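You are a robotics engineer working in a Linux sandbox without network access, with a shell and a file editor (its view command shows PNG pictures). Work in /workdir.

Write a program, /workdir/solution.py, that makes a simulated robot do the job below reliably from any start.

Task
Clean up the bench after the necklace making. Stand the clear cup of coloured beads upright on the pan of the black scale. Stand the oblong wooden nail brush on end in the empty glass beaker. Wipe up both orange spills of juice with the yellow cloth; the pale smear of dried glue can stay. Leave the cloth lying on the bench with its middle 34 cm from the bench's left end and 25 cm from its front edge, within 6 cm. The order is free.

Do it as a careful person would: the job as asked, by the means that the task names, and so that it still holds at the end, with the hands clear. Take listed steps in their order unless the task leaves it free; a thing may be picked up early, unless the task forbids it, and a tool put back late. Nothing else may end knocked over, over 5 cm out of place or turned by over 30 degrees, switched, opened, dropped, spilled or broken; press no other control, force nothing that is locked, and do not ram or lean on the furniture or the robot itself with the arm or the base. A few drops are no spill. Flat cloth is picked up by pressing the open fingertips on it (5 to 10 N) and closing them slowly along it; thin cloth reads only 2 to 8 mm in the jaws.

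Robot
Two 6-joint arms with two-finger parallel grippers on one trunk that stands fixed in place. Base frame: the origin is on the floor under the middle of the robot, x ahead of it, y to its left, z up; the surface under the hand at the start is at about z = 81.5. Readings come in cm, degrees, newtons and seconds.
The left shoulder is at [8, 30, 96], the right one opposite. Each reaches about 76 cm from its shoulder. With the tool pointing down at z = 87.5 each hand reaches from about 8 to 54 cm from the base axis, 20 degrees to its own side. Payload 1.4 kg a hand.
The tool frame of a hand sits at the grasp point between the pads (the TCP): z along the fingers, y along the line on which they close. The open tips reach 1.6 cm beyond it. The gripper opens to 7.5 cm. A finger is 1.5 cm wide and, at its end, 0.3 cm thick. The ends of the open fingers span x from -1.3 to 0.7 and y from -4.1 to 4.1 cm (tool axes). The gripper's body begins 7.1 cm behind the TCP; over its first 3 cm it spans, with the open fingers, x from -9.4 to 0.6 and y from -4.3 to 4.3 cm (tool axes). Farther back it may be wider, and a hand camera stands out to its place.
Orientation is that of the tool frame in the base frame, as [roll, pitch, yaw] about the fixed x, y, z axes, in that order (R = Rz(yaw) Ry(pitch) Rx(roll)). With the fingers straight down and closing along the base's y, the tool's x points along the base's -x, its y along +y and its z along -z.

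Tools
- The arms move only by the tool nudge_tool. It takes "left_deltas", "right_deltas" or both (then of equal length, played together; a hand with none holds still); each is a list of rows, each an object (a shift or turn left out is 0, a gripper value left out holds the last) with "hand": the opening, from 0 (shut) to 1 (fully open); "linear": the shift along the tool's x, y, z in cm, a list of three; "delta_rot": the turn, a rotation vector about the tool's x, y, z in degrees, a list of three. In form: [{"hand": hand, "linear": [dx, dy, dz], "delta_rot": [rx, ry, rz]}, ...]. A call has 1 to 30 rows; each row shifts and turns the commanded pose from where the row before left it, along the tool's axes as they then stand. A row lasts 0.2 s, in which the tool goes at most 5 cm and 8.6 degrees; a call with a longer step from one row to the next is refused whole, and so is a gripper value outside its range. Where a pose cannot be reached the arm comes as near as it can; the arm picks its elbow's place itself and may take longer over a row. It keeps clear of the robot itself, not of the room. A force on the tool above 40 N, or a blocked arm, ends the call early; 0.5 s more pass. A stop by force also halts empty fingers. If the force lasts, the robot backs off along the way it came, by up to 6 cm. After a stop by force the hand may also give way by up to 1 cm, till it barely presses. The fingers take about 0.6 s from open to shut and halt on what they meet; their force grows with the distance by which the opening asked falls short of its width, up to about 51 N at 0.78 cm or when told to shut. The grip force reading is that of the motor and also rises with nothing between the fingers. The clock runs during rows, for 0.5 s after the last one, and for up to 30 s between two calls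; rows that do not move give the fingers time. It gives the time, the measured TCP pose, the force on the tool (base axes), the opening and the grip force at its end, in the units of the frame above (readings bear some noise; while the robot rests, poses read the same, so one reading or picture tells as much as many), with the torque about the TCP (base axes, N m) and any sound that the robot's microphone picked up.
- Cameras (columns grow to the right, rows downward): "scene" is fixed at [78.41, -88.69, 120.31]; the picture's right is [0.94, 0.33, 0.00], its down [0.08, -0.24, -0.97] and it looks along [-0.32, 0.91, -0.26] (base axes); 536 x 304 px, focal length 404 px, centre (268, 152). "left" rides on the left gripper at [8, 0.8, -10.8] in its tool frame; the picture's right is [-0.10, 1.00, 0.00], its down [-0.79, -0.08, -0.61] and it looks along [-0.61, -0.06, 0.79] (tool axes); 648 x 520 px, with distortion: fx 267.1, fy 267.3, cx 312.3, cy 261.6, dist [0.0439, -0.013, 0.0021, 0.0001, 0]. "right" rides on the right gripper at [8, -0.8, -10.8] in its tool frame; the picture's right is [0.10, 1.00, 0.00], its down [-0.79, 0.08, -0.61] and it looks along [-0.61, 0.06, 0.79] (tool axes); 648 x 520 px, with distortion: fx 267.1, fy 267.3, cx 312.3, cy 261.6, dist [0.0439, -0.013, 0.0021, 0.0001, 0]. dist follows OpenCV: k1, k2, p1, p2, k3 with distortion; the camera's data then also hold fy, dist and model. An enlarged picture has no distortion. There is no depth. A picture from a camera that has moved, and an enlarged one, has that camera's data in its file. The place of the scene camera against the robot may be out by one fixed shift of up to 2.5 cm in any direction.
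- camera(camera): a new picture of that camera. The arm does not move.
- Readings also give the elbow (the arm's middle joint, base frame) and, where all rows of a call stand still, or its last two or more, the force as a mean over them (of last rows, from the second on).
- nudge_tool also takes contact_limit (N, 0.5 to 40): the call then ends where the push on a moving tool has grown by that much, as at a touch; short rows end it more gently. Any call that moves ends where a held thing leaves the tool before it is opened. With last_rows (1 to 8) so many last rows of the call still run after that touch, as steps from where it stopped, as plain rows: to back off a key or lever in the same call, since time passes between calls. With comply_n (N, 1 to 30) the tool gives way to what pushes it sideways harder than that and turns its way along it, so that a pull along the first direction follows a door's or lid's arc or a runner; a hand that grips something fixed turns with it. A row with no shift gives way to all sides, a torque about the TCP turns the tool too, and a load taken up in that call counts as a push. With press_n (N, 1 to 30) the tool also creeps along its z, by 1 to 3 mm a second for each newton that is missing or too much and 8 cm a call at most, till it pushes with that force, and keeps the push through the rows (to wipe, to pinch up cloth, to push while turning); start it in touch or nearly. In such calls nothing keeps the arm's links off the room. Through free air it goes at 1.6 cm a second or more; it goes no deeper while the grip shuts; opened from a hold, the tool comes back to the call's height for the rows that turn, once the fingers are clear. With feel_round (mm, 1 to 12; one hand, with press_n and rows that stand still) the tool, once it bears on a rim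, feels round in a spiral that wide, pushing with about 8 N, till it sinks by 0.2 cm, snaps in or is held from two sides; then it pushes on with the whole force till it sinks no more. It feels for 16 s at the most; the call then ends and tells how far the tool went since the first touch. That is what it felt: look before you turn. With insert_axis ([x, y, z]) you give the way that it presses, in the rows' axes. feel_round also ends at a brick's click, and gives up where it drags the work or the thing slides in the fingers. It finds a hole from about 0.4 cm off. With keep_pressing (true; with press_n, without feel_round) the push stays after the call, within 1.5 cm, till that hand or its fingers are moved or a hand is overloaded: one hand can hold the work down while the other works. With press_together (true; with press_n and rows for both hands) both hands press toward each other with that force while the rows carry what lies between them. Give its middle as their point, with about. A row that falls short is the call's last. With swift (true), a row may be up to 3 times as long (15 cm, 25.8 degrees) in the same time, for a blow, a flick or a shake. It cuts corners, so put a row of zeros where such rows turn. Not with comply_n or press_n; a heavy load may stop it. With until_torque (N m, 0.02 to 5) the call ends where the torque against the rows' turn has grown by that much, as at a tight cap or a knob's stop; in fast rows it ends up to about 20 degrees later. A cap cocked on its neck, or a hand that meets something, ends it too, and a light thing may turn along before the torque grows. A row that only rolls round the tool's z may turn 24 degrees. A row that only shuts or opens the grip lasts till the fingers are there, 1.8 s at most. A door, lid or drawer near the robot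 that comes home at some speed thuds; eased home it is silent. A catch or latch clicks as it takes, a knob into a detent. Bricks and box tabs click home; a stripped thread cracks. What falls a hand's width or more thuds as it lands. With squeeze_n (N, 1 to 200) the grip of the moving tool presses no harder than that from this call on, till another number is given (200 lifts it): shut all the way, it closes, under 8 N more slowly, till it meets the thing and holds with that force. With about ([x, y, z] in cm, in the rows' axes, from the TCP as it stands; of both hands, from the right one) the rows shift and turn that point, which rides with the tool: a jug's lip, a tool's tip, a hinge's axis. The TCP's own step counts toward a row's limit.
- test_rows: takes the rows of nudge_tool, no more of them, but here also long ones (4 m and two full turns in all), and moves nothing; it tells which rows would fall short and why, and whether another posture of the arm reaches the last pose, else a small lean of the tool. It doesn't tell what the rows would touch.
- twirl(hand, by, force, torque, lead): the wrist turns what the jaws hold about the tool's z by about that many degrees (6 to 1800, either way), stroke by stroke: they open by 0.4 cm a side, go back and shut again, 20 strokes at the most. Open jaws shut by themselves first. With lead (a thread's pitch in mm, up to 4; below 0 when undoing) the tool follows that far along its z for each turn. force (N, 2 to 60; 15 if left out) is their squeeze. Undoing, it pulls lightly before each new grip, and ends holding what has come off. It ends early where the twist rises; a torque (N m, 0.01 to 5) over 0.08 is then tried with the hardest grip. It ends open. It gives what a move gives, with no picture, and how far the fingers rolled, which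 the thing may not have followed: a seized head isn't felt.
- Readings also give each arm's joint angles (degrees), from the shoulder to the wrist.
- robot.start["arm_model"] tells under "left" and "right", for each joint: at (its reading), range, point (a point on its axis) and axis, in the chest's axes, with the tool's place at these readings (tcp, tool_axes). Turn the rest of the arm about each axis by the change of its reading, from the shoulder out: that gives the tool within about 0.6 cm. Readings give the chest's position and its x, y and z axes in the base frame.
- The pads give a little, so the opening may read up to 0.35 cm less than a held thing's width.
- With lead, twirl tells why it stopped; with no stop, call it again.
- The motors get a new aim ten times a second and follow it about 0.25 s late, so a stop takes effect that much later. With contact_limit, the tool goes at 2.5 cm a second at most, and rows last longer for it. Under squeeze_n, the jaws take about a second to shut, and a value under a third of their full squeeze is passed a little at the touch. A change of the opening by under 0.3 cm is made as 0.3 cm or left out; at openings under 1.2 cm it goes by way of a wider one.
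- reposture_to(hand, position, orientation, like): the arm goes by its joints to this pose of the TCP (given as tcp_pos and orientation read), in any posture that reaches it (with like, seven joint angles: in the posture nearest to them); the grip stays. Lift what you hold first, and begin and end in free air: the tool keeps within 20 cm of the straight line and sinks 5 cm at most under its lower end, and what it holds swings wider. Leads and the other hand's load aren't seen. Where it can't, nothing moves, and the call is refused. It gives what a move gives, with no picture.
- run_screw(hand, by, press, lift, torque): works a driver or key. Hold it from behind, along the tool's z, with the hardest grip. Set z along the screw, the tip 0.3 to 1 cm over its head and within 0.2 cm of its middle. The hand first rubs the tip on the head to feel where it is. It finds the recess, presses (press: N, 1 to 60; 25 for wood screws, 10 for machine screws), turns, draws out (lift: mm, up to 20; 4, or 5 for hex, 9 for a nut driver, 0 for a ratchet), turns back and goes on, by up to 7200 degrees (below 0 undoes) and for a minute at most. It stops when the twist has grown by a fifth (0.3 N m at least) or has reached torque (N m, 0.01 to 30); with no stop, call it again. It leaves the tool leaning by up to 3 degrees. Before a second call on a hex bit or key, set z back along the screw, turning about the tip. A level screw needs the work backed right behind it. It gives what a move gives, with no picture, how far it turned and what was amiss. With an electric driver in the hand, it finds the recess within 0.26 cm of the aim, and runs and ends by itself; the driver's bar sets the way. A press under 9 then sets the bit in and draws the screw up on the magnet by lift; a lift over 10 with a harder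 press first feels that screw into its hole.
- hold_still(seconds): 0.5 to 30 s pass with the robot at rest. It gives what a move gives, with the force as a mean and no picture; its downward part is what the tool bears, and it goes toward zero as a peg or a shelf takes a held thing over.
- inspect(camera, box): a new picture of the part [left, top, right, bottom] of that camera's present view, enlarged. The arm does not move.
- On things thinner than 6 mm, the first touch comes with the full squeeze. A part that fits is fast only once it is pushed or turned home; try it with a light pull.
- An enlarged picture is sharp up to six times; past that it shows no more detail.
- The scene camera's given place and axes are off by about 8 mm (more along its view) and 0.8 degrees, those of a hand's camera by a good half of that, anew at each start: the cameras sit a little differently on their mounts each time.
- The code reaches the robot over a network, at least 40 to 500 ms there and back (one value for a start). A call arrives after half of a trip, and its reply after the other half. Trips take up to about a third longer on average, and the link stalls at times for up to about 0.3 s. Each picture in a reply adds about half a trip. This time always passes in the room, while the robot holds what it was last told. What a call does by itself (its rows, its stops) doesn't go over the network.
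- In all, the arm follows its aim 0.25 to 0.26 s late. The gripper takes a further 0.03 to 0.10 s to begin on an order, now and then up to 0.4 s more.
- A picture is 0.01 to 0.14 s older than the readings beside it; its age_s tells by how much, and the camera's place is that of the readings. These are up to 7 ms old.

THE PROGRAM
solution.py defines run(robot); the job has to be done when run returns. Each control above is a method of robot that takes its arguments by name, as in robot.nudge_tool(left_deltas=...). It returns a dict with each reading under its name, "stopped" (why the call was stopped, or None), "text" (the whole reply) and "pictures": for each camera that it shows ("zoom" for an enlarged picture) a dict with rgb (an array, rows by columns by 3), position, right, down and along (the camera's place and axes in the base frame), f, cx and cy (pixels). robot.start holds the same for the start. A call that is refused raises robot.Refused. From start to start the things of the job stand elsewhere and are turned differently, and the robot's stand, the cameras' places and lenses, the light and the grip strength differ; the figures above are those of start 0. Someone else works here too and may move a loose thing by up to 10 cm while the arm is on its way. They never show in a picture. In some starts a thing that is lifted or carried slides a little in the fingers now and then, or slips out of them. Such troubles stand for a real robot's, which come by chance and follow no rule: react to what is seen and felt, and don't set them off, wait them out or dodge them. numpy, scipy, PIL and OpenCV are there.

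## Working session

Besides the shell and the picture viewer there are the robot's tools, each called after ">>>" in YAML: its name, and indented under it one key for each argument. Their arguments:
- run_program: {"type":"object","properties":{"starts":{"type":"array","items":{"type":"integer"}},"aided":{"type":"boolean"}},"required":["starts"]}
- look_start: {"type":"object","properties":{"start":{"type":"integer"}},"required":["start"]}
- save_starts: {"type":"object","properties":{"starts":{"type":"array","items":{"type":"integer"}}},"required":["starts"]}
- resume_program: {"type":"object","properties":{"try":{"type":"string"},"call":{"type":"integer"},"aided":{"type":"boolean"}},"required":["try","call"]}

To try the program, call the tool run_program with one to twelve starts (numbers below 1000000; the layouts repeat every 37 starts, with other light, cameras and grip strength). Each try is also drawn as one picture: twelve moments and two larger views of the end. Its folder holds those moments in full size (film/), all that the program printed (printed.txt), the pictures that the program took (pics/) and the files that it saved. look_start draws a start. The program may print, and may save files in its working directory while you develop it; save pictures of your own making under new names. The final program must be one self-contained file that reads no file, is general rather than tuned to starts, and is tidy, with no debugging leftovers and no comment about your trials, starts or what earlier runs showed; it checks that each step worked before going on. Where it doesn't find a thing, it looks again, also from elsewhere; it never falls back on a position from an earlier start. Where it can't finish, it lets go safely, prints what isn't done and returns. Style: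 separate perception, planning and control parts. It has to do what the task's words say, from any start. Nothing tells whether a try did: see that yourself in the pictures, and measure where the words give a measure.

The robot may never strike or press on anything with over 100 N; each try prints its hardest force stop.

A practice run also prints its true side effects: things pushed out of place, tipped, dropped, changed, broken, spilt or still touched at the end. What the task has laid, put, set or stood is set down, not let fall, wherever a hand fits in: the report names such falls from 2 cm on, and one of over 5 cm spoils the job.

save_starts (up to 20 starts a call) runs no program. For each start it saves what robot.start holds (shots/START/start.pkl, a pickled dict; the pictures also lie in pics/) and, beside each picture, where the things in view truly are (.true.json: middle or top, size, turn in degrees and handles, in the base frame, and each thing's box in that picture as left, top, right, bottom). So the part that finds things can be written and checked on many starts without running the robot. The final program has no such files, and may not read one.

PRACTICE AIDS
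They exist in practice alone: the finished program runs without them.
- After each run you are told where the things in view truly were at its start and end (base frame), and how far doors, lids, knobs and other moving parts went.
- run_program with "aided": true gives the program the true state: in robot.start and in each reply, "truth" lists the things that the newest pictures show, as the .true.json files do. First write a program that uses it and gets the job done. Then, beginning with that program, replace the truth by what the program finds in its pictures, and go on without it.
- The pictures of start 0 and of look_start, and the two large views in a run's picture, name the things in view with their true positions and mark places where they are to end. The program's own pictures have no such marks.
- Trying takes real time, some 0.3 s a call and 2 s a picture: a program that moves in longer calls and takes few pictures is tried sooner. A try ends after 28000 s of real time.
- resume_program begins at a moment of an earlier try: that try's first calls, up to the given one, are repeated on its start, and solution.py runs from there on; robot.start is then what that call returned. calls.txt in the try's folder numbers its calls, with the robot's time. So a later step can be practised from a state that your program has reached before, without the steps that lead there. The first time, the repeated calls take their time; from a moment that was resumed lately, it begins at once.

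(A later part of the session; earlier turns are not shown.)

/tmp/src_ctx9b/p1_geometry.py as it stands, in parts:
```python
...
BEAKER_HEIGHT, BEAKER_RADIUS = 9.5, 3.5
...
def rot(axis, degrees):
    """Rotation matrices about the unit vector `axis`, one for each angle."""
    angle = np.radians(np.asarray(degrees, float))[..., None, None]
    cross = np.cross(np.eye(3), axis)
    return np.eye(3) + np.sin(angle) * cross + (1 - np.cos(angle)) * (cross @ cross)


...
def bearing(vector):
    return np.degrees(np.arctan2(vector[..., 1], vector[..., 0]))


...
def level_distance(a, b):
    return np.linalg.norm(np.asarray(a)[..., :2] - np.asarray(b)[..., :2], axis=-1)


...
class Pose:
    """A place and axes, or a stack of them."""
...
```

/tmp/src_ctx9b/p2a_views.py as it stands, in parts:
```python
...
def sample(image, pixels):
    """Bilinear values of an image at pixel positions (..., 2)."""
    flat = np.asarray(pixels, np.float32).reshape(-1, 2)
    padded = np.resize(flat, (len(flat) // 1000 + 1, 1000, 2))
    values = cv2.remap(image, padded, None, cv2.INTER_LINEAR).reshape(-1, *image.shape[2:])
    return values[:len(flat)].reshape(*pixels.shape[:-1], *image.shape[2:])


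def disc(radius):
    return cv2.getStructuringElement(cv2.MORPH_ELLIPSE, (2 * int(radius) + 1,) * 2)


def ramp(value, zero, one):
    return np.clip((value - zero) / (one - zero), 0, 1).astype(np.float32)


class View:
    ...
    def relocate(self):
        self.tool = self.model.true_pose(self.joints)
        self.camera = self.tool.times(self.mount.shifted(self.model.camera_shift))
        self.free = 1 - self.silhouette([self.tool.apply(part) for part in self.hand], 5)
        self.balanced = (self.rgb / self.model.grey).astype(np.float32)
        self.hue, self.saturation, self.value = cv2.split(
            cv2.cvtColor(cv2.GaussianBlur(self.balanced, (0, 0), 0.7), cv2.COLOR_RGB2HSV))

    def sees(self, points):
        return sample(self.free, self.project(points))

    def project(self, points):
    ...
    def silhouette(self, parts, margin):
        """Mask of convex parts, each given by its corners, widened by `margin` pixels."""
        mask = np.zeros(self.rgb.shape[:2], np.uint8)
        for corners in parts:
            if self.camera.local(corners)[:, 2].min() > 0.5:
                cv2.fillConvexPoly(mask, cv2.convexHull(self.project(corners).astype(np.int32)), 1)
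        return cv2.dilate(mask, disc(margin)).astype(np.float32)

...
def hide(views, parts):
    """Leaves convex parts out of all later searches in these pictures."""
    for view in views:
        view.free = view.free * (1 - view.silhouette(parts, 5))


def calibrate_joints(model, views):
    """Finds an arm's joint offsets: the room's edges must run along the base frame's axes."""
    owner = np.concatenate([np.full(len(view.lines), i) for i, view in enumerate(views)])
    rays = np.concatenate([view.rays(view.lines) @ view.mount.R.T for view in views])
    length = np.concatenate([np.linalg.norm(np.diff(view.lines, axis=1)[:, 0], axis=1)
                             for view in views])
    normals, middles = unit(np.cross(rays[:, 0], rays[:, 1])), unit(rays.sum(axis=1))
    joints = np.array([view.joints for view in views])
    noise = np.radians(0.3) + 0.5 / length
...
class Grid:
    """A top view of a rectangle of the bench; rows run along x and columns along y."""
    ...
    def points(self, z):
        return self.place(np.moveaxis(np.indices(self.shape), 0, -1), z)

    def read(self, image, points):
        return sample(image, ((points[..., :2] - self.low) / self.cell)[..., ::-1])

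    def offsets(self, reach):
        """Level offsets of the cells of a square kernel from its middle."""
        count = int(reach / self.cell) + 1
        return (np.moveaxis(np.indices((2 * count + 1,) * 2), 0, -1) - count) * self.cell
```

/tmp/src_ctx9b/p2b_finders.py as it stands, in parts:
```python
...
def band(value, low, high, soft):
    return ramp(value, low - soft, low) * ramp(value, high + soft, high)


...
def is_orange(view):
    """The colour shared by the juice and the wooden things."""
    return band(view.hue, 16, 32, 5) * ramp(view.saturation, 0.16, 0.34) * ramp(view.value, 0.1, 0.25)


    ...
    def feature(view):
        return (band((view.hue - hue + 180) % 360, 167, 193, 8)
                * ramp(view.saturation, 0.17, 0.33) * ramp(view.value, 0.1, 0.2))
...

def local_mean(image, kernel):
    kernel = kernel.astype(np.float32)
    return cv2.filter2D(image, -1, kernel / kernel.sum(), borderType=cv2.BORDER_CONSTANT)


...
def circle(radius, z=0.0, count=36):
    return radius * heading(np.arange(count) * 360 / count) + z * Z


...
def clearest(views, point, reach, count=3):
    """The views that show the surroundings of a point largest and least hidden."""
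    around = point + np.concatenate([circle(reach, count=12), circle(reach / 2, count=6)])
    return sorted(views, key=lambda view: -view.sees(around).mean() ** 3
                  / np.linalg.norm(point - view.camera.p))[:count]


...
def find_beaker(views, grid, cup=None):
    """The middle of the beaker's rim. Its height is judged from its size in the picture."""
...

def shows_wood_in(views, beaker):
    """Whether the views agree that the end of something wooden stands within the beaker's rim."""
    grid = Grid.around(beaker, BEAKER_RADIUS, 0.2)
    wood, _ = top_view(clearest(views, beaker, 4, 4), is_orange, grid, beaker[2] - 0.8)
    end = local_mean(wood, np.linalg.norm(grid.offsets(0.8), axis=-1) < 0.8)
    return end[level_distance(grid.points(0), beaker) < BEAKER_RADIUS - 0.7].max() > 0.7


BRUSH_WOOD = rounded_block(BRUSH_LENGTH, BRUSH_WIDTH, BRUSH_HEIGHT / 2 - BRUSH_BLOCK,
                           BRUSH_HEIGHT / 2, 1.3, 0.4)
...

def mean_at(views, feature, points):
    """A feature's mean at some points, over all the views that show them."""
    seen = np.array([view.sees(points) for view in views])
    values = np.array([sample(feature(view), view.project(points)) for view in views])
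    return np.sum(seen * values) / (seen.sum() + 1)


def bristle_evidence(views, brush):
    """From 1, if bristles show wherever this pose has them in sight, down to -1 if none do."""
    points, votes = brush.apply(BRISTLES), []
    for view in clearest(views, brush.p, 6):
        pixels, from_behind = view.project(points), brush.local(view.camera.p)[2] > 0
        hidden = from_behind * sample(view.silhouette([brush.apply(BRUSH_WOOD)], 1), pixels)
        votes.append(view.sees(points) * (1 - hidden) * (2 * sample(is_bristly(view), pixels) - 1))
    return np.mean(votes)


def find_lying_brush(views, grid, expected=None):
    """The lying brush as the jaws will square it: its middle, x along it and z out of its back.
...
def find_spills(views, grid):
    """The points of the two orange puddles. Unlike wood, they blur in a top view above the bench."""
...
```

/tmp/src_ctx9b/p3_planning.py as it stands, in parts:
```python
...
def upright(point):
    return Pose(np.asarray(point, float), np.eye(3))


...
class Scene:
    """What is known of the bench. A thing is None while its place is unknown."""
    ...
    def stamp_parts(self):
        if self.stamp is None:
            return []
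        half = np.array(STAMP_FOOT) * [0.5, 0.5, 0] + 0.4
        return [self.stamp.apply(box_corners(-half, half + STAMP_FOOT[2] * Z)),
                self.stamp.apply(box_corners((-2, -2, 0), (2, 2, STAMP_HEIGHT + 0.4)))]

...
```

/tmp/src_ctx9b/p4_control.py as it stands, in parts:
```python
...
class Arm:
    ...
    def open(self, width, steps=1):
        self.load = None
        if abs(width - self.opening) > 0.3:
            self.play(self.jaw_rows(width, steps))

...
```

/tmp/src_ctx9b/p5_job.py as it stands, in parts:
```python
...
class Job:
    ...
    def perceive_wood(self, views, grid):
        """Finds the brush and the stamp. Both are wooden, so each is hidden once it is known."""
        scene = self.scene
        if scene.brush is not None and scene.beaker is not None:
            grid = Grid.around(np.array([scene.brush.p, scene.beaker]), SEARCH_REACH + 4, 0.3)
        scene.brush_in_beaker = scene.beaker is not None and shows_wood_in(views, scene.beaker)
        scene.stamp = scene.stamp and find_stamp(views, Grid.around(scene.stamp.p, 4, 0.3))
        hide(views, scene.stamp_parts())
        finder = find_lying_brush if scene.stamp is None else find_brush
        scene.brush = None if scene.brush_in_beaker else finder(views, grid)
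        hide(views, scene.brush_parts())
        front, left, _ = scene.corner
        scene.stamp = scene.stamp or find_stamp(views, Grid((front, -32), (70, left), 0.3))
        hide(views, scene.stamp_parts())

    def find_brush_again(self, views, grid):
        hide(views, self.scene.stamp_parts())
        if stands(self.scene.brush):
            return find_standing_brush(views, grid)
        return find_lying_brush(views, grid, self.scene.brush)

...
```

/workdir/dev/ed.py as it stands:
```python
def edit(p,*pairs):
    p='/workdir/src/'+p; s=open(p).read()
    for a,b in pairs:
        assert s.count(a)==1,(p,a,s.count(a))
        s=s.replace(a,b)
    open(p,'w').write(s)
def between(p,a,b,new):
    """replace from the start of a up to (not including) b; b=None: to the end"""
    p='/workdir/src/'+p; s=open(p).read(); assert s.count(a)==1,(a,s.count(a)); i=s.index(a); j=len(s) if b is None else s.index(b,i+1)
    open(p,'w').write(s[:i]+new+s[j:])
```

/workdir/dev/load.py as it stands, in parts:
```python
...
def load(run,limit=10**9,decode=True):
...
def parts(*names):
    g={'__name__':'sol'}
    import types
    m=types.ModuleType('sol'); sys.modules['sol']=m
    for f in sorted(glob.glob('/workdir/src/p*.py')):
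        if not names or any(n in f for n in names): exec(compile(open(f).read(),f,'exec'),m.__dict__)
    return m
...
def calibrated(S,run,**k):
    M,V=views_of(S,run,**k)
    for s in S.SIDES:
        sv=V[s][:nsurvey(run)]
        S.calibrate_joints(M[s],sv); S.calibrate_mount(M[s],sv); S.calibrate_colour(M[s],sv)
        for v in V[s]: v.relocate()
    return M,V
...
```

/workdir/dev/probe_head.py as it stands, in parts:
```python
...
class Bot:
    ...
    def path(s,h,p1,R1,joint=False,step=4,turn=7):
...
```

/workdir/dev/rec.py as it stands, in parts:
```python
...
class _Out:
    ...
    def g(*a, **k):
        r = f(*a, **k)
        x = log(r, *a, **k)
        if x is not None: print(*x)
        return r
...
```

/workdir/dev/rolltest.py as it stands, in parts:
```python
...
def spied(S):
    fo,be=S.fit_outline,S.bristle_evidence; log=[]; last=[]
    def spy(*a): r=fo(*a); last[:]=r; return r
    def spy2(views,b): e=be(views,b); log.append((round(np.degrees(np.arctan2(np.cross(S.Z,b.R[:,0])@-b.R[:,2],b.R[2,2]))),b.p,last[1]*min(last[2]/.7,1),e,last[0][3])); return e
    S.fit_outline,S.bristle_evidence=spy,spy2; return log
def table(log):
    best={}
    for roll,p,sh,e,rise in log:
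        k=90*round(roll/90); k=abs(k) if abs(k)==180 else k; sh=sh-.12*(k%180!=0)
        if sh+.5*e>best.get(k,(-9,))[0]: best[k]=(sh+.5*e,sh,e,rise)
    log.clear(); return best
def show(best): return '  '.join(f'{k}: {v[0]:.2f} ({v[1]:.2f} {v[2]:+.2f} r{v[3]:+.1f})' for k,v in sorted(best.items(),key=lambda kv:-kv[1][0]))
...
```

```bash
cd /workdir; cat > /tmp/b.py <<'E'
import sys,time,warnings; sys.path.insert(0,'/workdir/dev'); warnings.simplefilter('ignore')
from rolltest import *
S=parts(); log=spied(S)
M,V=calibrated(S,'035_start20460',keep=lambda i,n:i in (108,198,239,279,148,151,59,61) or 160<i<236 or 68<i<146)
vs=V['left']+V['right']
spills=S.find_spills([v for v in vs if v.call<37],S.Grid((20,-25),(45,10),.3))
def erase(views,lo,hi,everywhere=False):
    for view in views:
        view.relocate()
        around=cv2.morphologyEx(cv2.blur(view.value,(5,5)),cv2.MORPH_CLOSE,np.ones((81,81),np.uint8))
        wet=1 if everywhere else view.silhouette([spills],10)
        view.saturation=view.saturation*(1-wet*S.ramp(view.value/(around+1e-3),lo,hi))
for lo,hi in ((.75,.95),(.8,1.0),(.85,1.0),(.7,1.0)):
    print(lo,hi)
    for a,z in ((68,106),(109,146),(160,195),(199,236)):
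        w=[v for v in vs if a<v.call<z]; erase(w,lo,hi); S.hide(w,S.Scene(stamp=S.upright([53,15,81.5])).stamp_parts()); t=time.time()
        b=S.find_lying_brush(w,S.Grid((19,-45),(62,26),.3)); print(' ',a,b and (b.p,int(S.bearing(b.R[:,0]))),show(table(log)))
    for c,e in ((59,(44.6,20,96)),(61,(44.6,20,96)),(108,(33.5,-14,115)),(148,(35,-16.1,113)),(151,(35,-16.1,113)),(198,(31.9,-10.6,90)),(239,(31.9,-10.6,90))):
        v=[v for v in vs if v.call==c]; erase(v,lo,hi,c<70); E=S.Pose(np.array([*e[:2],83.2]),S.rot(S.Z,e[2])); t=time.time()
        b=S.find_lying_brush(v,S.Grid.around(E.p,16,.2),E); print('  c',c,b and (b.p,int(S.bearing(b.R[:,0]))),show(table(log)))
E
python3 /tmp/b.py | cut -c1-150
```

```text
0.75 0.95
  68 (array([ 34.53, -16.07,  83.2 ]), 115) 180: 1.29 (0.81 +0.96 r+0.1)  0: 0.86 (0.86 +0.00 r-0.1)  90: 0.75 (0.66 +0.19 r+0.1)  -90: 0.74 (0.67 +0.
  109 (array([ 34.88, -16.16,  83.2 ]), 115) 180: 1.27 (0.82 +0.90 r+0.1)  90: 0.92 (0.71 +0.42 r+0.1)  0: 0.81 (0.81 +0.00 r-0.2)  -90: 0.78 (0.69 +0
  160 (array([ 32.03, -10.58,  83.2 ]), 92) 180: 1.02 (0.63 +0.77 r+0.3)  0: 0.67 (0.67 +0.00 r+0.0)  -90: 0.65 (0.44 +0.43 r+0.1)  90: 0.41 (0.51 -0.
  199 (array([32.15, -9.81, 83.2 ]), 94) 180: 1.14 (0.76 +0.76 r+0.2)  0: 0.73 (0.73 +0.00 r-0.1)  -90: 0.70 (0.61 +0.19 r-0.1)  90: 0.45 (0.59 -0.27 
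  c 59 None 90: 0.23 (0.34 -0.23 r-0.1)  -90: 0.20 (0.35 -0.30 r-0.0)
  c 61 (array([45.07, 19.62, 83.2 ]), 94) -90: 0.68 (0.60 +0.16 r+0.3)  0: 0.66 (0.66 +0.00 r-0.3)  90: 0.60 (0.58 +0.04 r+0.2)  180: 0.17 (0.67 -1.00
  c 108 (array([ 34.76, -16.44,  83.2 ]), 119) 180: 1.19 (0.73 +0.94 r+0.2)  0: 0.64 (0.64 +0.00 r-0.3)  90: 0.56 (0.57 -0.01 r-0.0)  -90: 0.54 (0.56 
  c 148 (array([ 34.74, -16.41,  83.2 ]), 119) 180: 1.14 (0.68 +0.93 r+0.2)  0: 0.66 (0.66 +0.00 r-0.4)  90: 0.56 (0.57 -0.01 r-0.1)  -90: 0.56 (0.57 
  c 151 (array([ 34.83, -16.5 ,  83.2 ]), 117) 180: 1.22 (0.73 +1.00 r+0.4)  0: 0.73 (0.73 +0.00 r-0.8)  90: 0.59 (0.57 +0.04 r-0.3)  -90: 0.25 (0.44 
  c 198 (array([32.01, -8.5 , 83.2 ]), 113) 180: 0.84 (0.45 +0.77 r-0.5)  -90: 0.72 (0.64 +0.17 r-0.1)  0: 0.49 (0.49 +0.00 r-0.2)  90: 0.39 (0.45 -0.
  c 239 (array([31.96, -9.77, 83.2 ]), 94) 180: 0.79 (0.48 +0.61 r+0.2)  -90: 0.62 (0.43 +0.37 r+0.2)  0: 0.51 (0.51 +0.00 r-0.1)  90: 0.44 (0.49 -0.1
0.8 1.0
  68 (array([ 34.17, -15.03,  83.2 ]), 125) 180: 0.90 (0.54 +0.72 r+0.1)  0: 0.67 (0.67 +0.00 r+0.5)  90: 0.61 (0.48 +0.27 r+0.3)  -90: 0.56 (0.51 +0.
  109 (array([ 35.28, -16.84,  83.2 ]), 115) 180: 1.15 (0.71 +0.89 r+0.1)  90: 0.77 (0.61 +0.33 r+0.0)  -90: 0.72 (0.58 +0.29 r-0.3)  0: 0.72 (0.72 +0
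  160 (array([ 32.05, -10.59,  83.2 ]), 93) 180: 1.07 (0.68 +0.78 r+0.2)  0: 0.68 (0.68 +0.00 r-0.0)  -90: 0.66 (0.58 +0.16 r-0.0)  90: 0.41 (0.55 -0.
  199 (array([32.03, -9.91, 83.2 ]), 92) 180: 1.00 (0.59 +0.82 r+0.3)  -90: 0.75 (0.51 +0.47 r+0.1)  0: 0.67 (0.67 +0.00 r+0.0)  90: 0.22 (0.42 -0.41 
  c 59 (array([44.43, 19.64, 83.2 ]), 94) 0: 0.75 (0.75 +0.00 r-0.5)  -90: 0.75 (0.67 +0.17 r+0.2)  90: 0.70 (0.67 +0.05 r+0.2)  180: 0.21 (0.71 -0.99
  c 61 (array([44.43, 19.66, 83.2 ]), 94) 0: 0.77 (0.77 +0.00 r-0.4)  -90: 0.74 (0.65 +0.16 r+0.4)  90: 0.68 (0.66 +0.04 r+0.2)  180: 0.24 (0.73 -0.99
  c 108 (array([ 34.77, -16.35,  83.2 ]), 119) 180: 1.18 (0.72 +0.93 r+0.4)  0: 0.75 (0.71 +0.08 r+0.1)  90: 0.57 (0.57 +0.00 r-0.0)  -90: 0.38 (0.34 
  c 148 (array([ 34.75, -16.36,  83.2 ]), 118) 180: 1.17 (0.71 +0.92 r+0.3)  0: 0.71 (0.71 +0.00 r-0.4)  -90: 0.70 (0.65 +0.09 r-0.1)  90: 0.63 (0.62 
  c 151 (array([ 34.83, -16.46,  83.2 ]), 117) 180: 1.25 (0.75 +1.00 r+0.5)  0: 0.73 (0.73 +0.00 r-0.7)  90: 0.60 (0.58 +0.04 r-0.3)  -90: 0.42 (0.43 
  c 198 (array([32.52, -9.64, 83.2 ]), 112) 180: 1.23 (0.82 +0.81 r-0.1)  0: 0.78 (0.78 +0.00 r-0.9)  -90: 0.75 (0.67 +0.17 r-0.4)  90: 0.65 (0.69 -0.
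  c 239 (array([32.48, -9.52, 83.2 ]), 112) 180: 1.10 (0.65 +0.89 r-0.3)  -90: 0.58 (0.44 +0.29 r+0.1)  0: 0.49 (0.49 +0.00 r-0.1)  90: 0.39 (0.46 -0.
0.85 1.0
  68 (array([ 34.14, -15.07,  83.2 ]), 126) 180: 0.88 (0.53 +0.71 r+0.1)  0: 0.70 (0.70 +0.00 r+0.5)  -90: 0.59 (0.54 +0.10 r+0.4)  90: 0.32 (0.36 -0.
  109 (array([ 35.33, -16.82,  83.2 ]), 115) 180: 1.09 (0.65 +0.88 r+0.0)  90: 0.74 (0.57 +0.35 r+0.0)  -90: 0.68 (0.55 +0.26 r+0.1)  0: 0.64 (0.64 +0
  160 (array([ 32.21, -10.28,  83.2 ]), 92) 180: 1.04 (0.62 +0.82 r+0.0)  0: 0.74 (0.74 +0.00 r-0.0)  -90: 0.66 (0.58 +0.15 r-0.1)  90: 0.43 (0.59 -0.
  199 (array([ 31.8, -10.7,  83.2]), 91) 180: 1.00 (0.67 +0.66 r+0.0)  -90: 0.79 (0.56 +0.46 r+0.1)  0: 0.68 (0.68 +0.00 r+0.1)  90: 0.19 (0.41 -0.44 
  c 59 (array([44.43, 19.62, 83.2 ]), 94) 0: 0.81 (0.81 +0.00 r-0.5)  -90: 0.80 (0.72 +0.17 r+0.2)  90: 0.76 (0.72 +0.06 r+0.1)  180: 0.32 (0.79 -0.94
  c 61 (array([44.43, 19.67, 83.2 ]), 93) 0: 0.85 (0.85 +0.00 r-0.4)  -90: 0.81 (0.73 +0.16 r+0.2)  90: 0.75 (0.71 +0.08 r+0.2)  180: 0.33 (0.81 -0.96
  c 108 (array([ 34.78, -16.34,  83.2 ]), 118) 180: 1.20 (0.72 +0.94 r+0.4)  0: 0.76 (0.76 +0.00 r-0.2)  90: 0.68 (0.68 -0.00 r+0.2)  -90: 0.67 (0.62 
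  c 148 (array([ 34.77, -16.35,  83.2 ]), 118) 180: 1.20 (0.74 +0.92 r+0.3)  0: 0.82 (0.77 +0.09 r-0.0)  -90: 0.70 (0.65 +0.09 r+0.0)  90: 0.65 (0.64 
  c 151 (array([ 34.83, -16.45,  83.2 ]), 117) 180: 1.25 (0.75 +1.00 r+0.5)  0: 0.73 (0.73 +0.00 r-0.7)  90: 0.61 (0.59 +0.03 r-0.2)
  c 198 (array([32.5 , -9.66, 83.2 ]), 111) 180: 1.13 (0.74 +0.79 r+0.1)  0: 0.72 (0.72 +0.00 r-0.6)  -90: 0.70 (0.62 +0.17 r-0.2)  90: 0.57 (0.59 -0.
  c 239 (array([ 32.6 , -11.56,  83.2 ]), 83) -90: 0.58 (0.44 +0.30 r+0.1)  0: 0.49 (0.49 +0.00 r-0.1)  180: 0.48 (0.48 +0.00 r-0.0)  90: 0.43 (0.48 -
0.7 1.0
  68 (array([ 34.48, -16.06,  83.2 ]), 115) 180: 1.27 (0.80 +0.96 r+0.2)  0: 0.85 (0.85 +0.00 r-0.1)  90: 0.76 (0.67 +0.17 r+0.1)  -90: 0.74 (0.67 +0.
  109 (array([ 34.88, -16.16,  83.2 ]), 115) 180: 1.27 (0.82 +0.89 r+0.1)  90: 0.92 (0.72 +0.41 r+0.1)  0: 0.82 (0.82 +0.00 r-0.3)  -90: 0.79 (0.70 +0
  160 (array([ 32.12, -10.62,  83.2 ]), 93) 180: 1.03 (0.65 +0.76 r+0.1)  0: 0.66 (0.66 +0.00 r+0.0)  -90: 0.64 (0.42 +0.45 r+0.0)  90: 0.42 (0.54 -0.
  199 (array([32.08, -9.85, 83.2 ]), 93) 180: 1.08 (0.66 +0.83 r+0.2)  0: 0.74 (0.74 +0.00 r-0.1)  -90: 0.59 (0.56 +0.05 r-0.0)  90: 0.34 (0.51 -0.34 
  c 59 None 0: 0.50 (0.50 +0.00 r-0.2)  -90: 0.49 (0.41 +0.17 r+0.2)  90: 0.43 (0.41 +0.03 r+0.1)  180: -0.00 (0.50 -1.00 r+0.2)
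  c 61 (array([44.44, 19.61, 83.2 ]), 94) 0: 0.73 (0.73 +0.00 r-0.4)  -90: 0.70 (0.62 +0.16 r+0.3)  90: 0.63 (0.60 +0.04 r+0.2)  180: 0.21 (0.71 -1.00
  c 108 (array([ 34.76, -16.42,  83.2 ]), 119) 180: 1.18 (0.71 +0.94 r+0.3)  0: 0.62 (0.62 +0.00 r-0.3)  -90: 0.56 (0.55 +0.04 r-0.0)  90: 0.55 (0.56 
  c 148 (array([ 34.74, -16.41,  83.2 ]), 119) 180: 1.16 (0.69 +0.94 r+0.2)  0: 0.66 (0.66 +0.00 r-0.5)  -90: 0.57 (0.56 +0.03 r-0.2)  90: 0.57 (0.57 
  c 151 (array([ 34.84, -16.49,  83.2 ]), 117) 180: 1.23 (0.73 +1.00 r+0.4)  0: 0.71 (0.71 +0.00 r-0.8)  90: 0.59 (0.57 +0.04 r-0.4)  -90: 0.38 (0.43 
  c 198 (array([31.91, -8.25, 83.2 ]), 113) 180: 0.79 (0.46 +0.66 r-0.5)  -90: 0.58 (0.50 +0.17 r+0.0)  90: 0.41 (0.47 -0.12 r+0.1)
  c 239 (array([ 32.06, -11.76,  83.2 ]), 84) 180: 0.57 (0.48 +0.19 r-0.1)  -90: 0.55 (0.40 +0.30 r+0.2)  0: 0.52 (0.52 +0.00 r-0.1)  90: 0.39 (0.47 -
```

```bash
cd /workdir; cat > /tmp/b.py <<'E'
import sys,time,warnings; sys.path.insert(0,'/workdir/dev'); warnings.simplefilter('ignore')
from rolltest import *
S=parts(); log=spied(S)
orange=S.is_orange; S.is_orange=lambda v:orange(v)*v.dry
M,V=calibrated(S,'035_start20460',keep=lambda i,n:i in (108,198,239,279,148,151,59,61) or 160<i<236 or 68<i<146)
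vs=V['left']+V['right']
for v in vs: v.dry=1
spills=S.find_spills([v for v in vs if v.call<37],S.Grid((20,-25),(45,10),.3))
def erase(views,lo,hi,c,everywhere=False):
    for view in views:
        view.relocate()
        around=cv2.morphologyEx(cv2.blur(view.value,(5,5)),cv2.MORPH_CLOSE,np.ones((81,81),np.uint8))
        wet=1 if everywhere else view.silhouette([spills],20)
        view.dry=(1-c*wet*S.ramp(view.value/(around+1e-3),lo,hi))
f=lambda b:b and (*b.p[:2].round(1).tolist(),int(S.bearing(b.R[:,0])))
sh=lambda T:' '.join(f'{k}:{v[0]:.2f}' for k,v in sorted(T.items(),key=lambda kv:-kv[1][0])[:2])
for lo,hi,k in ((.7,1,1),(.7,1,.8),(.7,1,.6),(.6,1.05,1),(.5,1.1,1)):
    print(lo,hi,k)
    for a,z in ((68,106),(109,146),(160,195),(199,236)):
        w=[v for v in vs if a<v.call<z]; erase(w,lo,hi,k); S.hide(w,S.Scene(stamp=S.upright([53,15,81.5])).stamp_parts()); t=time.time()
        b=S.find_lying_brush(w,S.Grid((19,-45),(62,26),.3)); print(' ',a,f(b),sh(table(log)),end=' |')
    print()
    for c,e in ((59,(44.6,20,96)),(61,(44.6,20,96)),(108,(33.5,-14,115)),(148,(35,-16.1,113)),(151,(35,-16.1,113)),(198,(31.9,-10.6,90)),(239,(31.9,-10.6,90))):
        v=[v for v in vs if v.call==c]; erase(v,lo,hi,k,c<70); E=S.Pose(np.array([*e[:2],83.2]),S.rot(S.Z,e[2])); t=time.time()
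        b=S.find_lying_brush(v,S.Grid.around(E.p,16,.2),E); print('  c',c,f(b),sh(table(log)),end=' |')
    print()
E
python3 /tmp/b.py
```

```text
0.7 1 1
  68 (34.5, -16.0, 115) 180:1.25 0:0.91 |  109 (34.9, -16.2, 114) 180:1.39 90:1.03 |  160 (33.2, -10.2, 114) 180:1.36 -90:0.89 |  199 (32.1, -9.8, 91) 180:0.94 0:0.88 |
  c 59 (44.4, 19.6, 94) 0:0.74 -90:0.72 |  c 61 (45.1, 19.6, 94) -90:0.78 0:0.76 |  c 108 (34.9, -16.4, 116) 180:1.29 0:0.72 |  c 148 (34.8, -16.4, 117) 180:1.28 0:0.76 |  c 151 (34.9, -16.5, 115) 180:1.28 0:0.81 |  c 198 (32.5, -9.5, 113) 180:1.30 -90:0.81 |  c 239 (32.6, -9.6, 113) 180:1.33 -90:0.80 |
0.7 1 0.8
  68 (34.1, -15.1, 126) 180:0.92 0:0.72 |  109 (34.9, -16.1, 114) 180:1.35 90:0.99 |  160 (32.2, -10.4, 92) 180:0.98 0:0.70 |  199 (31.8, -10.7, 89) 180:0.99 0:0.82 |
  c 59 (45.1, 19.6, 94) -90:0.69 90:0.64 |  c 61 (45.1, 19.6, 94) -90:0.75 90:0.69 |  c 108 (34.9, -16.4, 116) 180:1.24 90:0.71 |  c 148 (34.9, -16.3, 116) 180:1.25 0:0.74 |  c 151 (34.9, -16.5, 115) 180:1.28 0:0.79 |  c 198 (32.5, -9.5, 113) 180:1.27 0:0.81 |  c 239 (32.6, -9.6, 112) 180:1.26 -90:0.73 |
0.7 1 0.6
  68 (35.1, -17.2, 115) 180:1.23 0:0.72 |  109 (35.3, -16.9, 115) 180:1.21 -90:0.72 |  160 (33.9, -11.7, 111) 180:1.01 0:0.76 |  199 (31.8, -10.7, 89) 180:0.97 0:0.75 |
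  c 59 (44.6, 19.6, 94) 0:0.96 180:0.15 |  c 61 (44.6, 19.6, 94) 0:0.97 180:0.12 |  c 108 (34.9, -16.3, 115) 180:1.21 0:0.68 |  c 148 (34.9, -16.3, 116) 180:1.21 0:0.70 |  c 151 (34.9, -16.5, 115) 180:1.27 0:0.75 |  c 198 (32.8, -9.7, 113) 180:1.10 0:0.82 |  c 239 (32.9, -9.5, 115) 180:0.86 0:0.68 |
0.6 1.05 1
  68 (34.6, -16.1, 114) 180:1.37 -90:0.85 |  109 (34.9, -16.2, 114) 180:1.41 90:1.04 |  160 (33.2, -10.2, 114) 180:1.35 0:0.82 |  199 (32.0, -10.1, 112) 90:0.95 180:0.95 |
  c 59 (44.5, 19.6, 94) 0:0.67 -90:0.66 |  c 61 (45.1, 19.6, 94) -90:0.68 90:0.63 |  c 108 (34.9, -16.3, 115) 180:1.24 0:0.71 |  c 148 (34.9, -16.3, 115) 180:1.23 0:0.73 |  c 151 (34.9, -16.5, 115) 180:1.29 0:0.79 |  c 198 (32.5, -9.5, 113) 180:1.25 0:0.65 |  c 239 (32.6, -9.6, 113) 180:1.30 -90:0.64 |
0.5 1.1 1
  68 (34.7, -16.1, 114) 180:1.42 0:0.89 |  109 (35.0, -16.2, 114) 180:1.40 90:1.04 |  160 (33.2, -10.2, 114) 180:1.32 -90:0.84 |  199 (32.0, -9.8, 91) 180:0.96 90:0.95 |
  c 59 (44.5, 19.6, 94) 0:0.61 90:0.47 |  c 61 (45.1, 19.6, 94) -90:0.61 0:0.60 |  c 108 (34.9, -16.3, 115) 180:1.25 0:0.73 |  c 148 (34.9, -16.3, 115) 180:1.23 0:0.71 |  c 151 (35.0, -16.5, 114) 180:1.29 0:0.75 |  c 198 (32.6, -9.5, 113) 180:1.08 -90:0.66 |  c 239 (32.6, -9.6, 112) 180:1.05 -90:0.59 |
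```

```bash
cd /workdir; cat dev/ed.py; cat > /tmp/e.py <<'E'
import sys; sys.path.insert(0,'/workdir/dev')
from ed import *
edit('p2a_views.py',('''        self.balanced = (self.rgb''','''        self.fading = 1.0
        self.balanced = (self.rgb'''),
('''def calibrate_joints(model, views):''','''def fade_juice(views, spills):
    """Makes wood stand out from the puddles, which unlike it are as bright as the bench round them."""
    for view in views if spills is not None else ():
        around = cv2.morphologyEx(cv2.blur(view.value, (5, 5)), cv2.MORPH_CLOSE, np.ones((81, 81)))
        bright = ramp(view.value / (around + 1e-3), 0.7, 1.0)
        view.fading = 1 - 0.6 * bright * view.silhouette([spills], 20)


def calibrate_joints(model, views):'''))
edit('p2b_finders.py',('''    return band(view.hue, 16, 32, 5) * ramp(view.saturation, 0.16, 0.34) * ramp(view.value, 0.1, 0.25)
''','''    return (band(view.hue, 16, 32, 5) * ramp(view.saturation, 0.16, 0.34)
            * ramp(view.value, 0.1, 0.25) * view.fading)
'''))
edit('p5_job.py',('''        hide(views, scene.stamp_parts())
        finder =''','''        hide(views, scene.stamp_parts())
        fade_juice(views, scene.spills)
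        finder ='''),('''        hide(views, self.scene.stamp_parts())
        if stands''','''        hide(views, self.scene.stamp_parts())
        fade_juice(views, self.scene.spills)
        if stands'''))
E
python3 /tmp/e.py; cut -c1-180 runs/035_start103/out.txt | tail -12; cat > /tmp/a.py <<'E'
import sys; sys.path.insert(0,'/workdir/dev')
from load import *
S=parts()
M,V=calibrated(S,'035_start103',keep=lambda i,n:130<i<167)
vs=[v for s in V for v in V[s] if v.call>130]
b=S.find_beaker(vs,S.Grid.around(np.array([33.4,-22.9,91]),16,.3)); print(b)
rows=[]
for v in S.clearest(vs,b,4,6):
    c,r=v.project(b).astype(int); h=90
    im=v.rgb[...,::-1].copy()
    for p in v.project(b+S.BEAKER_RIM): cv2.circle(im,tuple(p.astype(int)),1,(0,0,255),-1)
    im=cv2.copyMakeBorder(im,h,h,h,h,0); rows.append(cv2.resize(im[r:r+2*h,c:c+2*h],(260,260))); print(v.side,v.call,v.camera.p,v.sees(b+S.circle(2)).mean())
cv2.imwrite('view/a.png',np.hstack(rows))
E
python3 /tmp/a.py
```

```text
def edit(p,*pairs):
    p='/workdir/src/'+p; s=open(p).read()
    for a,b in pairs:
        assert s.count(a)==1,(p,a,s.count(a))
        s=s.replace(a,b)
    open(p,'w').write(s)
def between(p,a,b,new):
    """replace from the start of a up to (not including) b; b=None: to the end"""
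    p='/workdir/src/'+p; s=open(p).read(); assert s.count(a)==1,(a,s.count(a)); i=s.index(a); j=len(s) if b is None else s.index(b,i+1)
    open(p,'w').write(s[:i]+new+s[j:])
[123 235s] brush [44.22  7.02 83.2 ] 1
[125 240s] brush [44.26  7.02 83.2 ] 1
[127 245s] brush grip 3.34 55.3
[129 247s] held brush 3.34 (array([ 3.07, -0.14,  1.76]), array([0.06, 0.29, 0.66]))
[129 247s] practice drop at row 26 of 30
[130 254s] Looking again: practice drop.
[166 305s] scale [ 59.42 -23.29  81.5 ] 16
[166 305s] cup [ 61.17 -22.59  83.3 ] 16
[166 305s] cloth [55.99  6.02 81.5 ] 16
[166 305s] beaker [ 33.65 -22.69  90.72] 16
[166 305s] survey: in beaker True brush None stamp [53.3 30.2 81.5] card [32.13 27.08 81.5 ]
[166 305s] real 517 cpu 47
[ 33.65 -22.69  90.72]
right 153 [ 19.58 -37.84 112.37] 1.0
right 155 [ 21.47 -28.43 112.42] 1.0
right 157 [ 18.25 -16.32 112.25] 1.0
left 142 [ 30.16  15.7  111.14] 1.0
left 140 [ 17.85  17.15 112.88] 1.0
right 161 [ 33.   -31.5  110.59] 0.5555556
```

View /workdir/view/a.png

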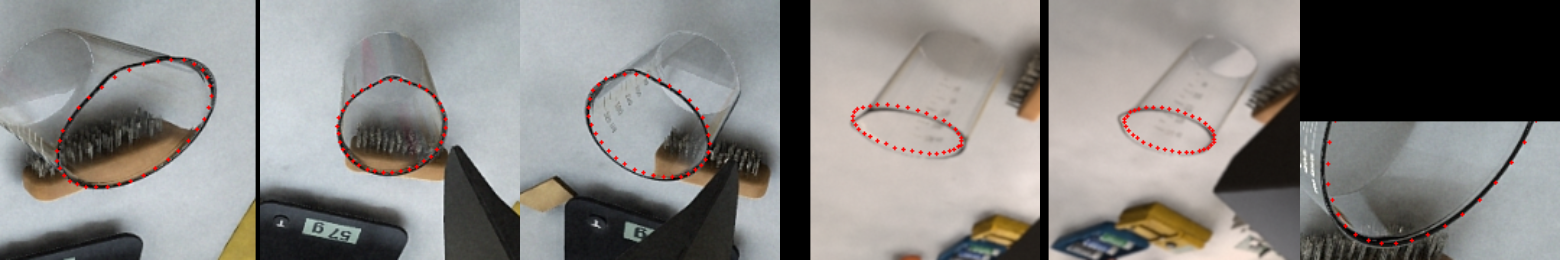

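```bash
cd /workdir; ls -d runs/* | sed 's/_start.*//' | uniq -c | tr '\n' ' '; cat > dev/intest.py <<'E'
"""intest.py : cache the views of the beaker in every later survey of the recorded runs"""
import sys,warnings,re,gc; sys.path.insert(0,'/workdir/dev'); warnings.simplefilter('ignore')
from load import *
from multiprocessing import Pool
def one(run):
    S=parts(); txt=open(f'/workdir/runs/{run}/out.txt').read(); out=[]
    ends=[(int(m[1]),m[2]=='True') for m in re.finditer(r'\[(\d+) \d+s\] survey: in beaker (\w+)',txt)][1:]
    if not ends: return []
    M,V=calibrated(S,run,keep=lambda i,n:any(e-34<i<=e for e,_ in ends))
    for e,said in ends:
        m=re.search(rf'\[{e} \d+s\] beaker \[([^\]]*)\]',txt)
        if not m: continue
        b=np.array(m[1].split(),float); vs=[v for s in V for v in [v for v in V[s] if v.call<=e][-8:]]
        grid=S.Grid.around(b,3.5,.2); inside=S.level_distance(grid.points(0),b)<2.8
        vs=S.clearest(vs,b,4,8); maps=[]
        for dz in (0,-.8,-1.6,-3):
            P=grid.points(b[2]+dz); maps.append([(S.sample(S.is_orange(v),v.project(P)),v.sees(P)) for v in vs])
        out.append((run,e,said,b,np.array([v.camera.p for v in vs]),np.array(maps,np.float16),inside))
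    return out
if __name__=='__main__':
    runs=sorted(os.path.basename(r) for r in glob.glob('/workdir/runs/*_start*') if int(os.path.basename(r)[:3])>=22 and os.path.exists(r+'/rec.pkl') and os.path.exists(r+'/out.txt'))
    with Pool(2,maxtasksperchild=3) as p: rows=[r for o in p.imap(one,runs) for r in o]
    pickle.dump(rows,open('/tmp/inb.pkl','wb')); print(len(runs),len(rows),sum(r[2] for r in rows))
E
time python3 dev/intest.py
```

```text
      1 runs/003       1 runs/004       2 runs/005       1 runs/006       1 runs/007       1 runs/008      12 runs/009       1 runs/010       2 runs/011       1 runs/012       1 runs/013       2 runs/014       4 runs/015       6 runs/016       6 runs/017       6 runs/018       1 runs/019       5 runs/020       1 runs/021       8 runs/022      10 runs/023       1 runs/024      10 runs/025      10 runs/026       1 runs/027      12 runs/028      11 runs/029       1 runs/030      12 runs/031      12 runs/032       8 runs/034       8 runs/035 92 163 91
real	4m22.479s
user	7m31.228s
sys	0m25.366s
```

```bash
cd /workdir; cat > /tmp/c.py <<'E'
import sys; sys.path.insert(0,'/workdir/dev')
from load import *
S=parts(); rows=pickle.load(open('/tmp/inb.pkl','rb')); g=S.Grid.around(np.zeros(3),3.5,.2); k=np.linalg.norm(g.offsets(.8),axis=-1)<.8
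def mean(n,p,lev=1):
    def f(b,cams,m,ins):
        m=m[lev,:n].astype(np.float32); w=m[:,1]*(900/np.sum((cams[:n]-b)**2,1)[:,None,None])**p
        return S.local_mean(((w*m[:,0]).sum(0)/(w.sum(0)+1e-3)).astype(np.float32),k)[ins].max()
    return f
def low(n,r,q,lev=1):
    def f(b,cams,m,ins):
        m=m[lev,:n].astype(np.float32)
        e=[cv2.dilate(S.local_mean(np.maximum(a,1-s),k),S.disc(r/.2)) for a,s in m]
        return np.sort(e,axis=0)[q][ins].max()
    return f
for name,f in dict(now=mean(4,1),u4=mean(4,0),u5=mean(5,0),u6=mean(6,0),u8=mean(8,0),min4=low(4,.6,0),min5=low(5,.6,0),min6=low(6,.6,0),min6b=low(6,1,0),min8=low(8,1,0),sec8=low(8,.6,1)).items():
    s=np.array([f(*r[3:]) for r in rows]); t=np.array([r[2] and r[0]!='035_start103' for r in rows])
    P=[(round(float(s[i]),2),rows[i][0][:3]+':'+rows[i][0][9:]) for i in np.argsort(s) if t[i]][:4]; N=[(round(float(s[i]),2),rows[i][0][:3]+':'+rows[i][0][9:]) for i in np.argsort(-s) if not t[i]][:3]
    print(name,'in',*P,' | out',*N)
E
python3 /tmp/c.py
```

```text
now in (0.98, '030:5124') (0.98, '035:93') (0.99, '031:7401') (0.99, '034:74')  | out (0.85, '035:103') (0.54, '035:100') (0.52, '034:106')
u4 in (0.96, '030:5124') (0.97, '035:93') (0.99, '034:74') (0.99, '031:7401')  | out (0.72, '035:103') (0.46, '034:106') (0.46, '035:100')
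u5 in (0.96, '035:93') (0.97, '030:5124') (0.97, '034:74') (0.99, '031:7401')  | out (0.58, '035:103') (0.37, '035:81') (0.37, '035:100')
u6 in (0.96, '035:93') (0.96, '023:85') (0.97, '034:74') (0.97, '030:5124')  | out (0.48, '035:103') (0.37, '035:100') (0.37, '034:106')
u8 in (0.96, '035:93') (0.97, '034:74') (0.97, '023:85') (0.97, '030:5124')  | out (0.48, '035:103') (0.37, '035:100') (0.37, '034:106')
min4 in (1.0, '026:74') (1.0, '035:93') (1.0, '028:3113') (1.0, '028:3135')  | out (0.05, '029:5124') (0.04, '029:5124') (0.04, '029:5124')
min5 in (0.99, '035:77') (1.0, '026:74') (1.0, '035:93') (1.0, '034:74')  | out (0.05, '029:5124') (0.04, '029:5124') (0.04, '029:5124')
min6 in (0.99, '035:77') (1.0, '026:74') (1.0, '035:93') (1.0, '034:74')  | out (0.05, '029:5124') (0.04, '029:5124') (0.04, '029:5124')
min6b in (1.0, '028:3135') (1.0, '028:3122') (1.0, '028:3113') (1.0, '028:3107')  | out (0.05, '029:5124') (0.04, '029:5124') (0.04, '029:5124')
min8 in (1.0, '028:3135') (1.0, '028:3122') (1.0, '028:3113') (1.0, '028:3107')  | out (0.05, '029:5124') (0.04, '029:5124') (0.04, '029:5124')
sec8 in (1.0, '028:3107') (1.0, '028:3128') (1.0, '028:3122') (1.0, '028:3113')  | out (1.0, '029:5124') (1.0, '029:5124') (1.0, '029:5124')
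```

```bash
cd /workdir; cat > /tmp/e.py <<'E'
import sys; sys.path.insert(0,'/workdir/dev')
from ed import *
between('p2b_finders.py','def shows_wood_in','BRUSH_WOOD =','''def shows_wood_in(views, beaker):
    """Whether views from all sides agree that the end of something wooden stands within the rim."""
    spots = np.concatenate([circle(radius, -0.8, 24) for radius in np.arange(0.3, BEAKER_RADIUS - 0.6, 0.5)])
    ends = beaker + spots[:, None] + np.concatenate([circle(0.3, count=6), circle(0.7, count=12)])
    return mean_at(clearest(views, beaker, 4, 8), is_orange, ends).max() > 0.7


'''.replace("np.concatenate([circle(radius, -0.8, 24) for radius in np.arange(0.3, BEAKER_RADIUS - 0.6, 0.5)])","np.concatenate([circle(r, -0.8, 24) for r in np.linspace(0.3, BEAKER_RADIUS - 0.7, 6)])"))
between('p2b_finders.py','def mean_at','def bristle_evidence','')
edit('p2b_finders.py',('def local_mean(image, kernel):','''def mean_at(views, feature, points):
    """A feature's mean at a set of points, or each set of a stack, over the views that show them."""
    seen = np.array([view.sees(points) for view in views])
    values = np.array([sample(feature(view), view.project(points)) for view in views])
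    return np.sum(seen * values, axis=(0, -1)) / (seen.sum(axis=(0, -1)) + 1)


def local_mean(image, kernel):'''))
E
python3 /tmp/e.py; cat dev/rec.py | head -80; grep -n -B1 -A3 "released" runs/031_start7401/out.txt | cut -c1-150
```

```text
# ---- development recorder
import pickle as _pk, sys as _sys, time as _tm, traceback as _tb
_run = run
class _Rec:
    def __init__(s, robot):
        s._r = robot; s.start = robot.start; s.Refused = robot.Refused; s._f = open('rec.pkl', 'wb'); s._n = 0; s._put('start', {}, robot.start)
    def _put(s, name, kw, r):
        r = dict(r)
        r['pictures'] = {c: {**p, 'rgb': cv2.imencode('.png', p['rgb'])[1]} for c, p in r.get('pictures', {}).items()}
        _pk.dump((name, kw, r), s._f); s._f.flush()
        if 'time' in r: _Out.t = r['time']
        _Out.n = s._n; s._n += 1
    def __getattr__(s, name):
        def f(**kw):
            r = getattr(s._r, name)(**kw); s._put(name, kw, r); return r
        return f
class _Out:
    t = 0; n = 0
    def __init__(s): s.f = open('out.txt', 'w', buffering=1); s.new = True
    def write(s, x):
        if s.new: s.f.write(f'[{_Out.n} {_Out.t:.0f}s] ')
        s.f.write(x); s.new = x.endswith('\n')
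    def flush(s): pass
def _after(owner, name, log):
    f = owner[name] if isinstance(owner, dict) else getattr(owner, name)
    def g(*a, **k):
        r = f(*a, **k)
        x = log(r, *a, **k)
        if x is not None: print(*x)
        return r
    owner.__setitem__(name, g) if isinstance(owner, dict) else setattr(owner, name, g)
_G = globals()
_after(Job, 'seek', lambda r, s, n, v, g: (n, s.place_of(n) if r else 'not seen', len(v)))
_after(Job, 'perceive', lambda r, s, v: ('survey: in beaker', s.scene.brush_in_beaker, 'brush', s.scene.brush and (s.scene.brush.p, s.scene.brush.R[:, 0], s.scene.brush.R[:, 2]), 'stamp', s.scene.stamp and s.scene.stamp.p, 'card', None if s.scene.card is None else s.scene.card.mean(0)))
_after(Job, 'take', lambda r, s, n, *a: (n, 'grip', r.opening, r.reading('grasp_force')))
_after(Job, 'turn_brush', lambda r, s: ('turned', s.scene.brush.p))
_after(Job, 'lower_into_beaker', lambda r, s, arm, place: ('released', place.p))
_after(Job, 'inspect_cloth', lambda r, s: None if s.scene.juice is None else ('juice', round(len(s.scene.juice) * JUICE_CELL ** 2, 2), s.scene.juice.mean(0) if len(s.scene.juice) else '', 'cloth area', round(len(s.scene.cloth) * .09)))
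_after(Arm, 'pinch', lambda r, s: ('pinched', s.opening, s.tool.p))
_after(_G, 'calibrate_colour', lambda r, m, v: (m.side, m.offset, m.camera_shift, m.grey))
_after(_G, 'find_held_brush', lambda r, v, e, w: ('held brush', v.opening, r and (r.p, e.turn_to(r))))
_after(_G, 'beaker_is_at', lambda r, v, b: ('rim share', match_outline(v, log_value(v), b + BEAKER_RIM, 0.75, glass_edge)[-1].mean(), r))
_after(_G, 'plan_cup', lambda r, m, s: ('cup plan', r.side, round(r.score, 2), 'short', s.scale.local(r.place.times(r.held).p) - [PAN_OFFSET, 0, 0]))
_after(_G, 'plan_push', lambda r, m, s: ('push', r[0], r[1].p, r[2].p))
_after(_G, 'plan_drag', lambda r, m, s, w: ('drag', r[0], [(p.p.round(0), round(float(bearing(p.R[:, 1]) - 90)), round(np.degrees(np.arccos(-p.R[2, 2])))) for p in (r[1][0], r[1][len(r[1]) // 2], r[1][-1])]))
_attempt = Job.attempt
def _logged(self, step):
    def f():
        try: step()
        except (ValueError, IndexError): print(_tb.format_exc()[-700:]); raise
    self.tries[step] += 1
    r = _attempt(self, f)
    return r
Job.attempt = _logged
def run(robot):
    old = _sys.stdout; _sys.stdout = _Out(); t0 = _tm.time()
    np.set_printoptions(suppress=True, precision=2, linewidth=200)
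    try: _run(_Rec(robot))
    except Exception: print(_tb.format_exc()); raise
    finally:
        print('real', round(_tm.time() - t0), 'cpu', round(_tm.process_time())); _sys.stdout = old
33-[136 232s] rim share 0.8795591 True
34:[142 243s] released [25.03 16.91 91.62]
35-[148 252s] cloth [56.05 36.25 81.5 ] 2
36-[148 252s] juice 42.68 [33.97 39.15 81.5 ] cloth area 559
37-[148 252s] drag left [(array([47., 37., 83.]), 0, 5), (array([27., 38., 84.]), 0, 0), (array([48., 37., 84.]), 0, 10)]
```

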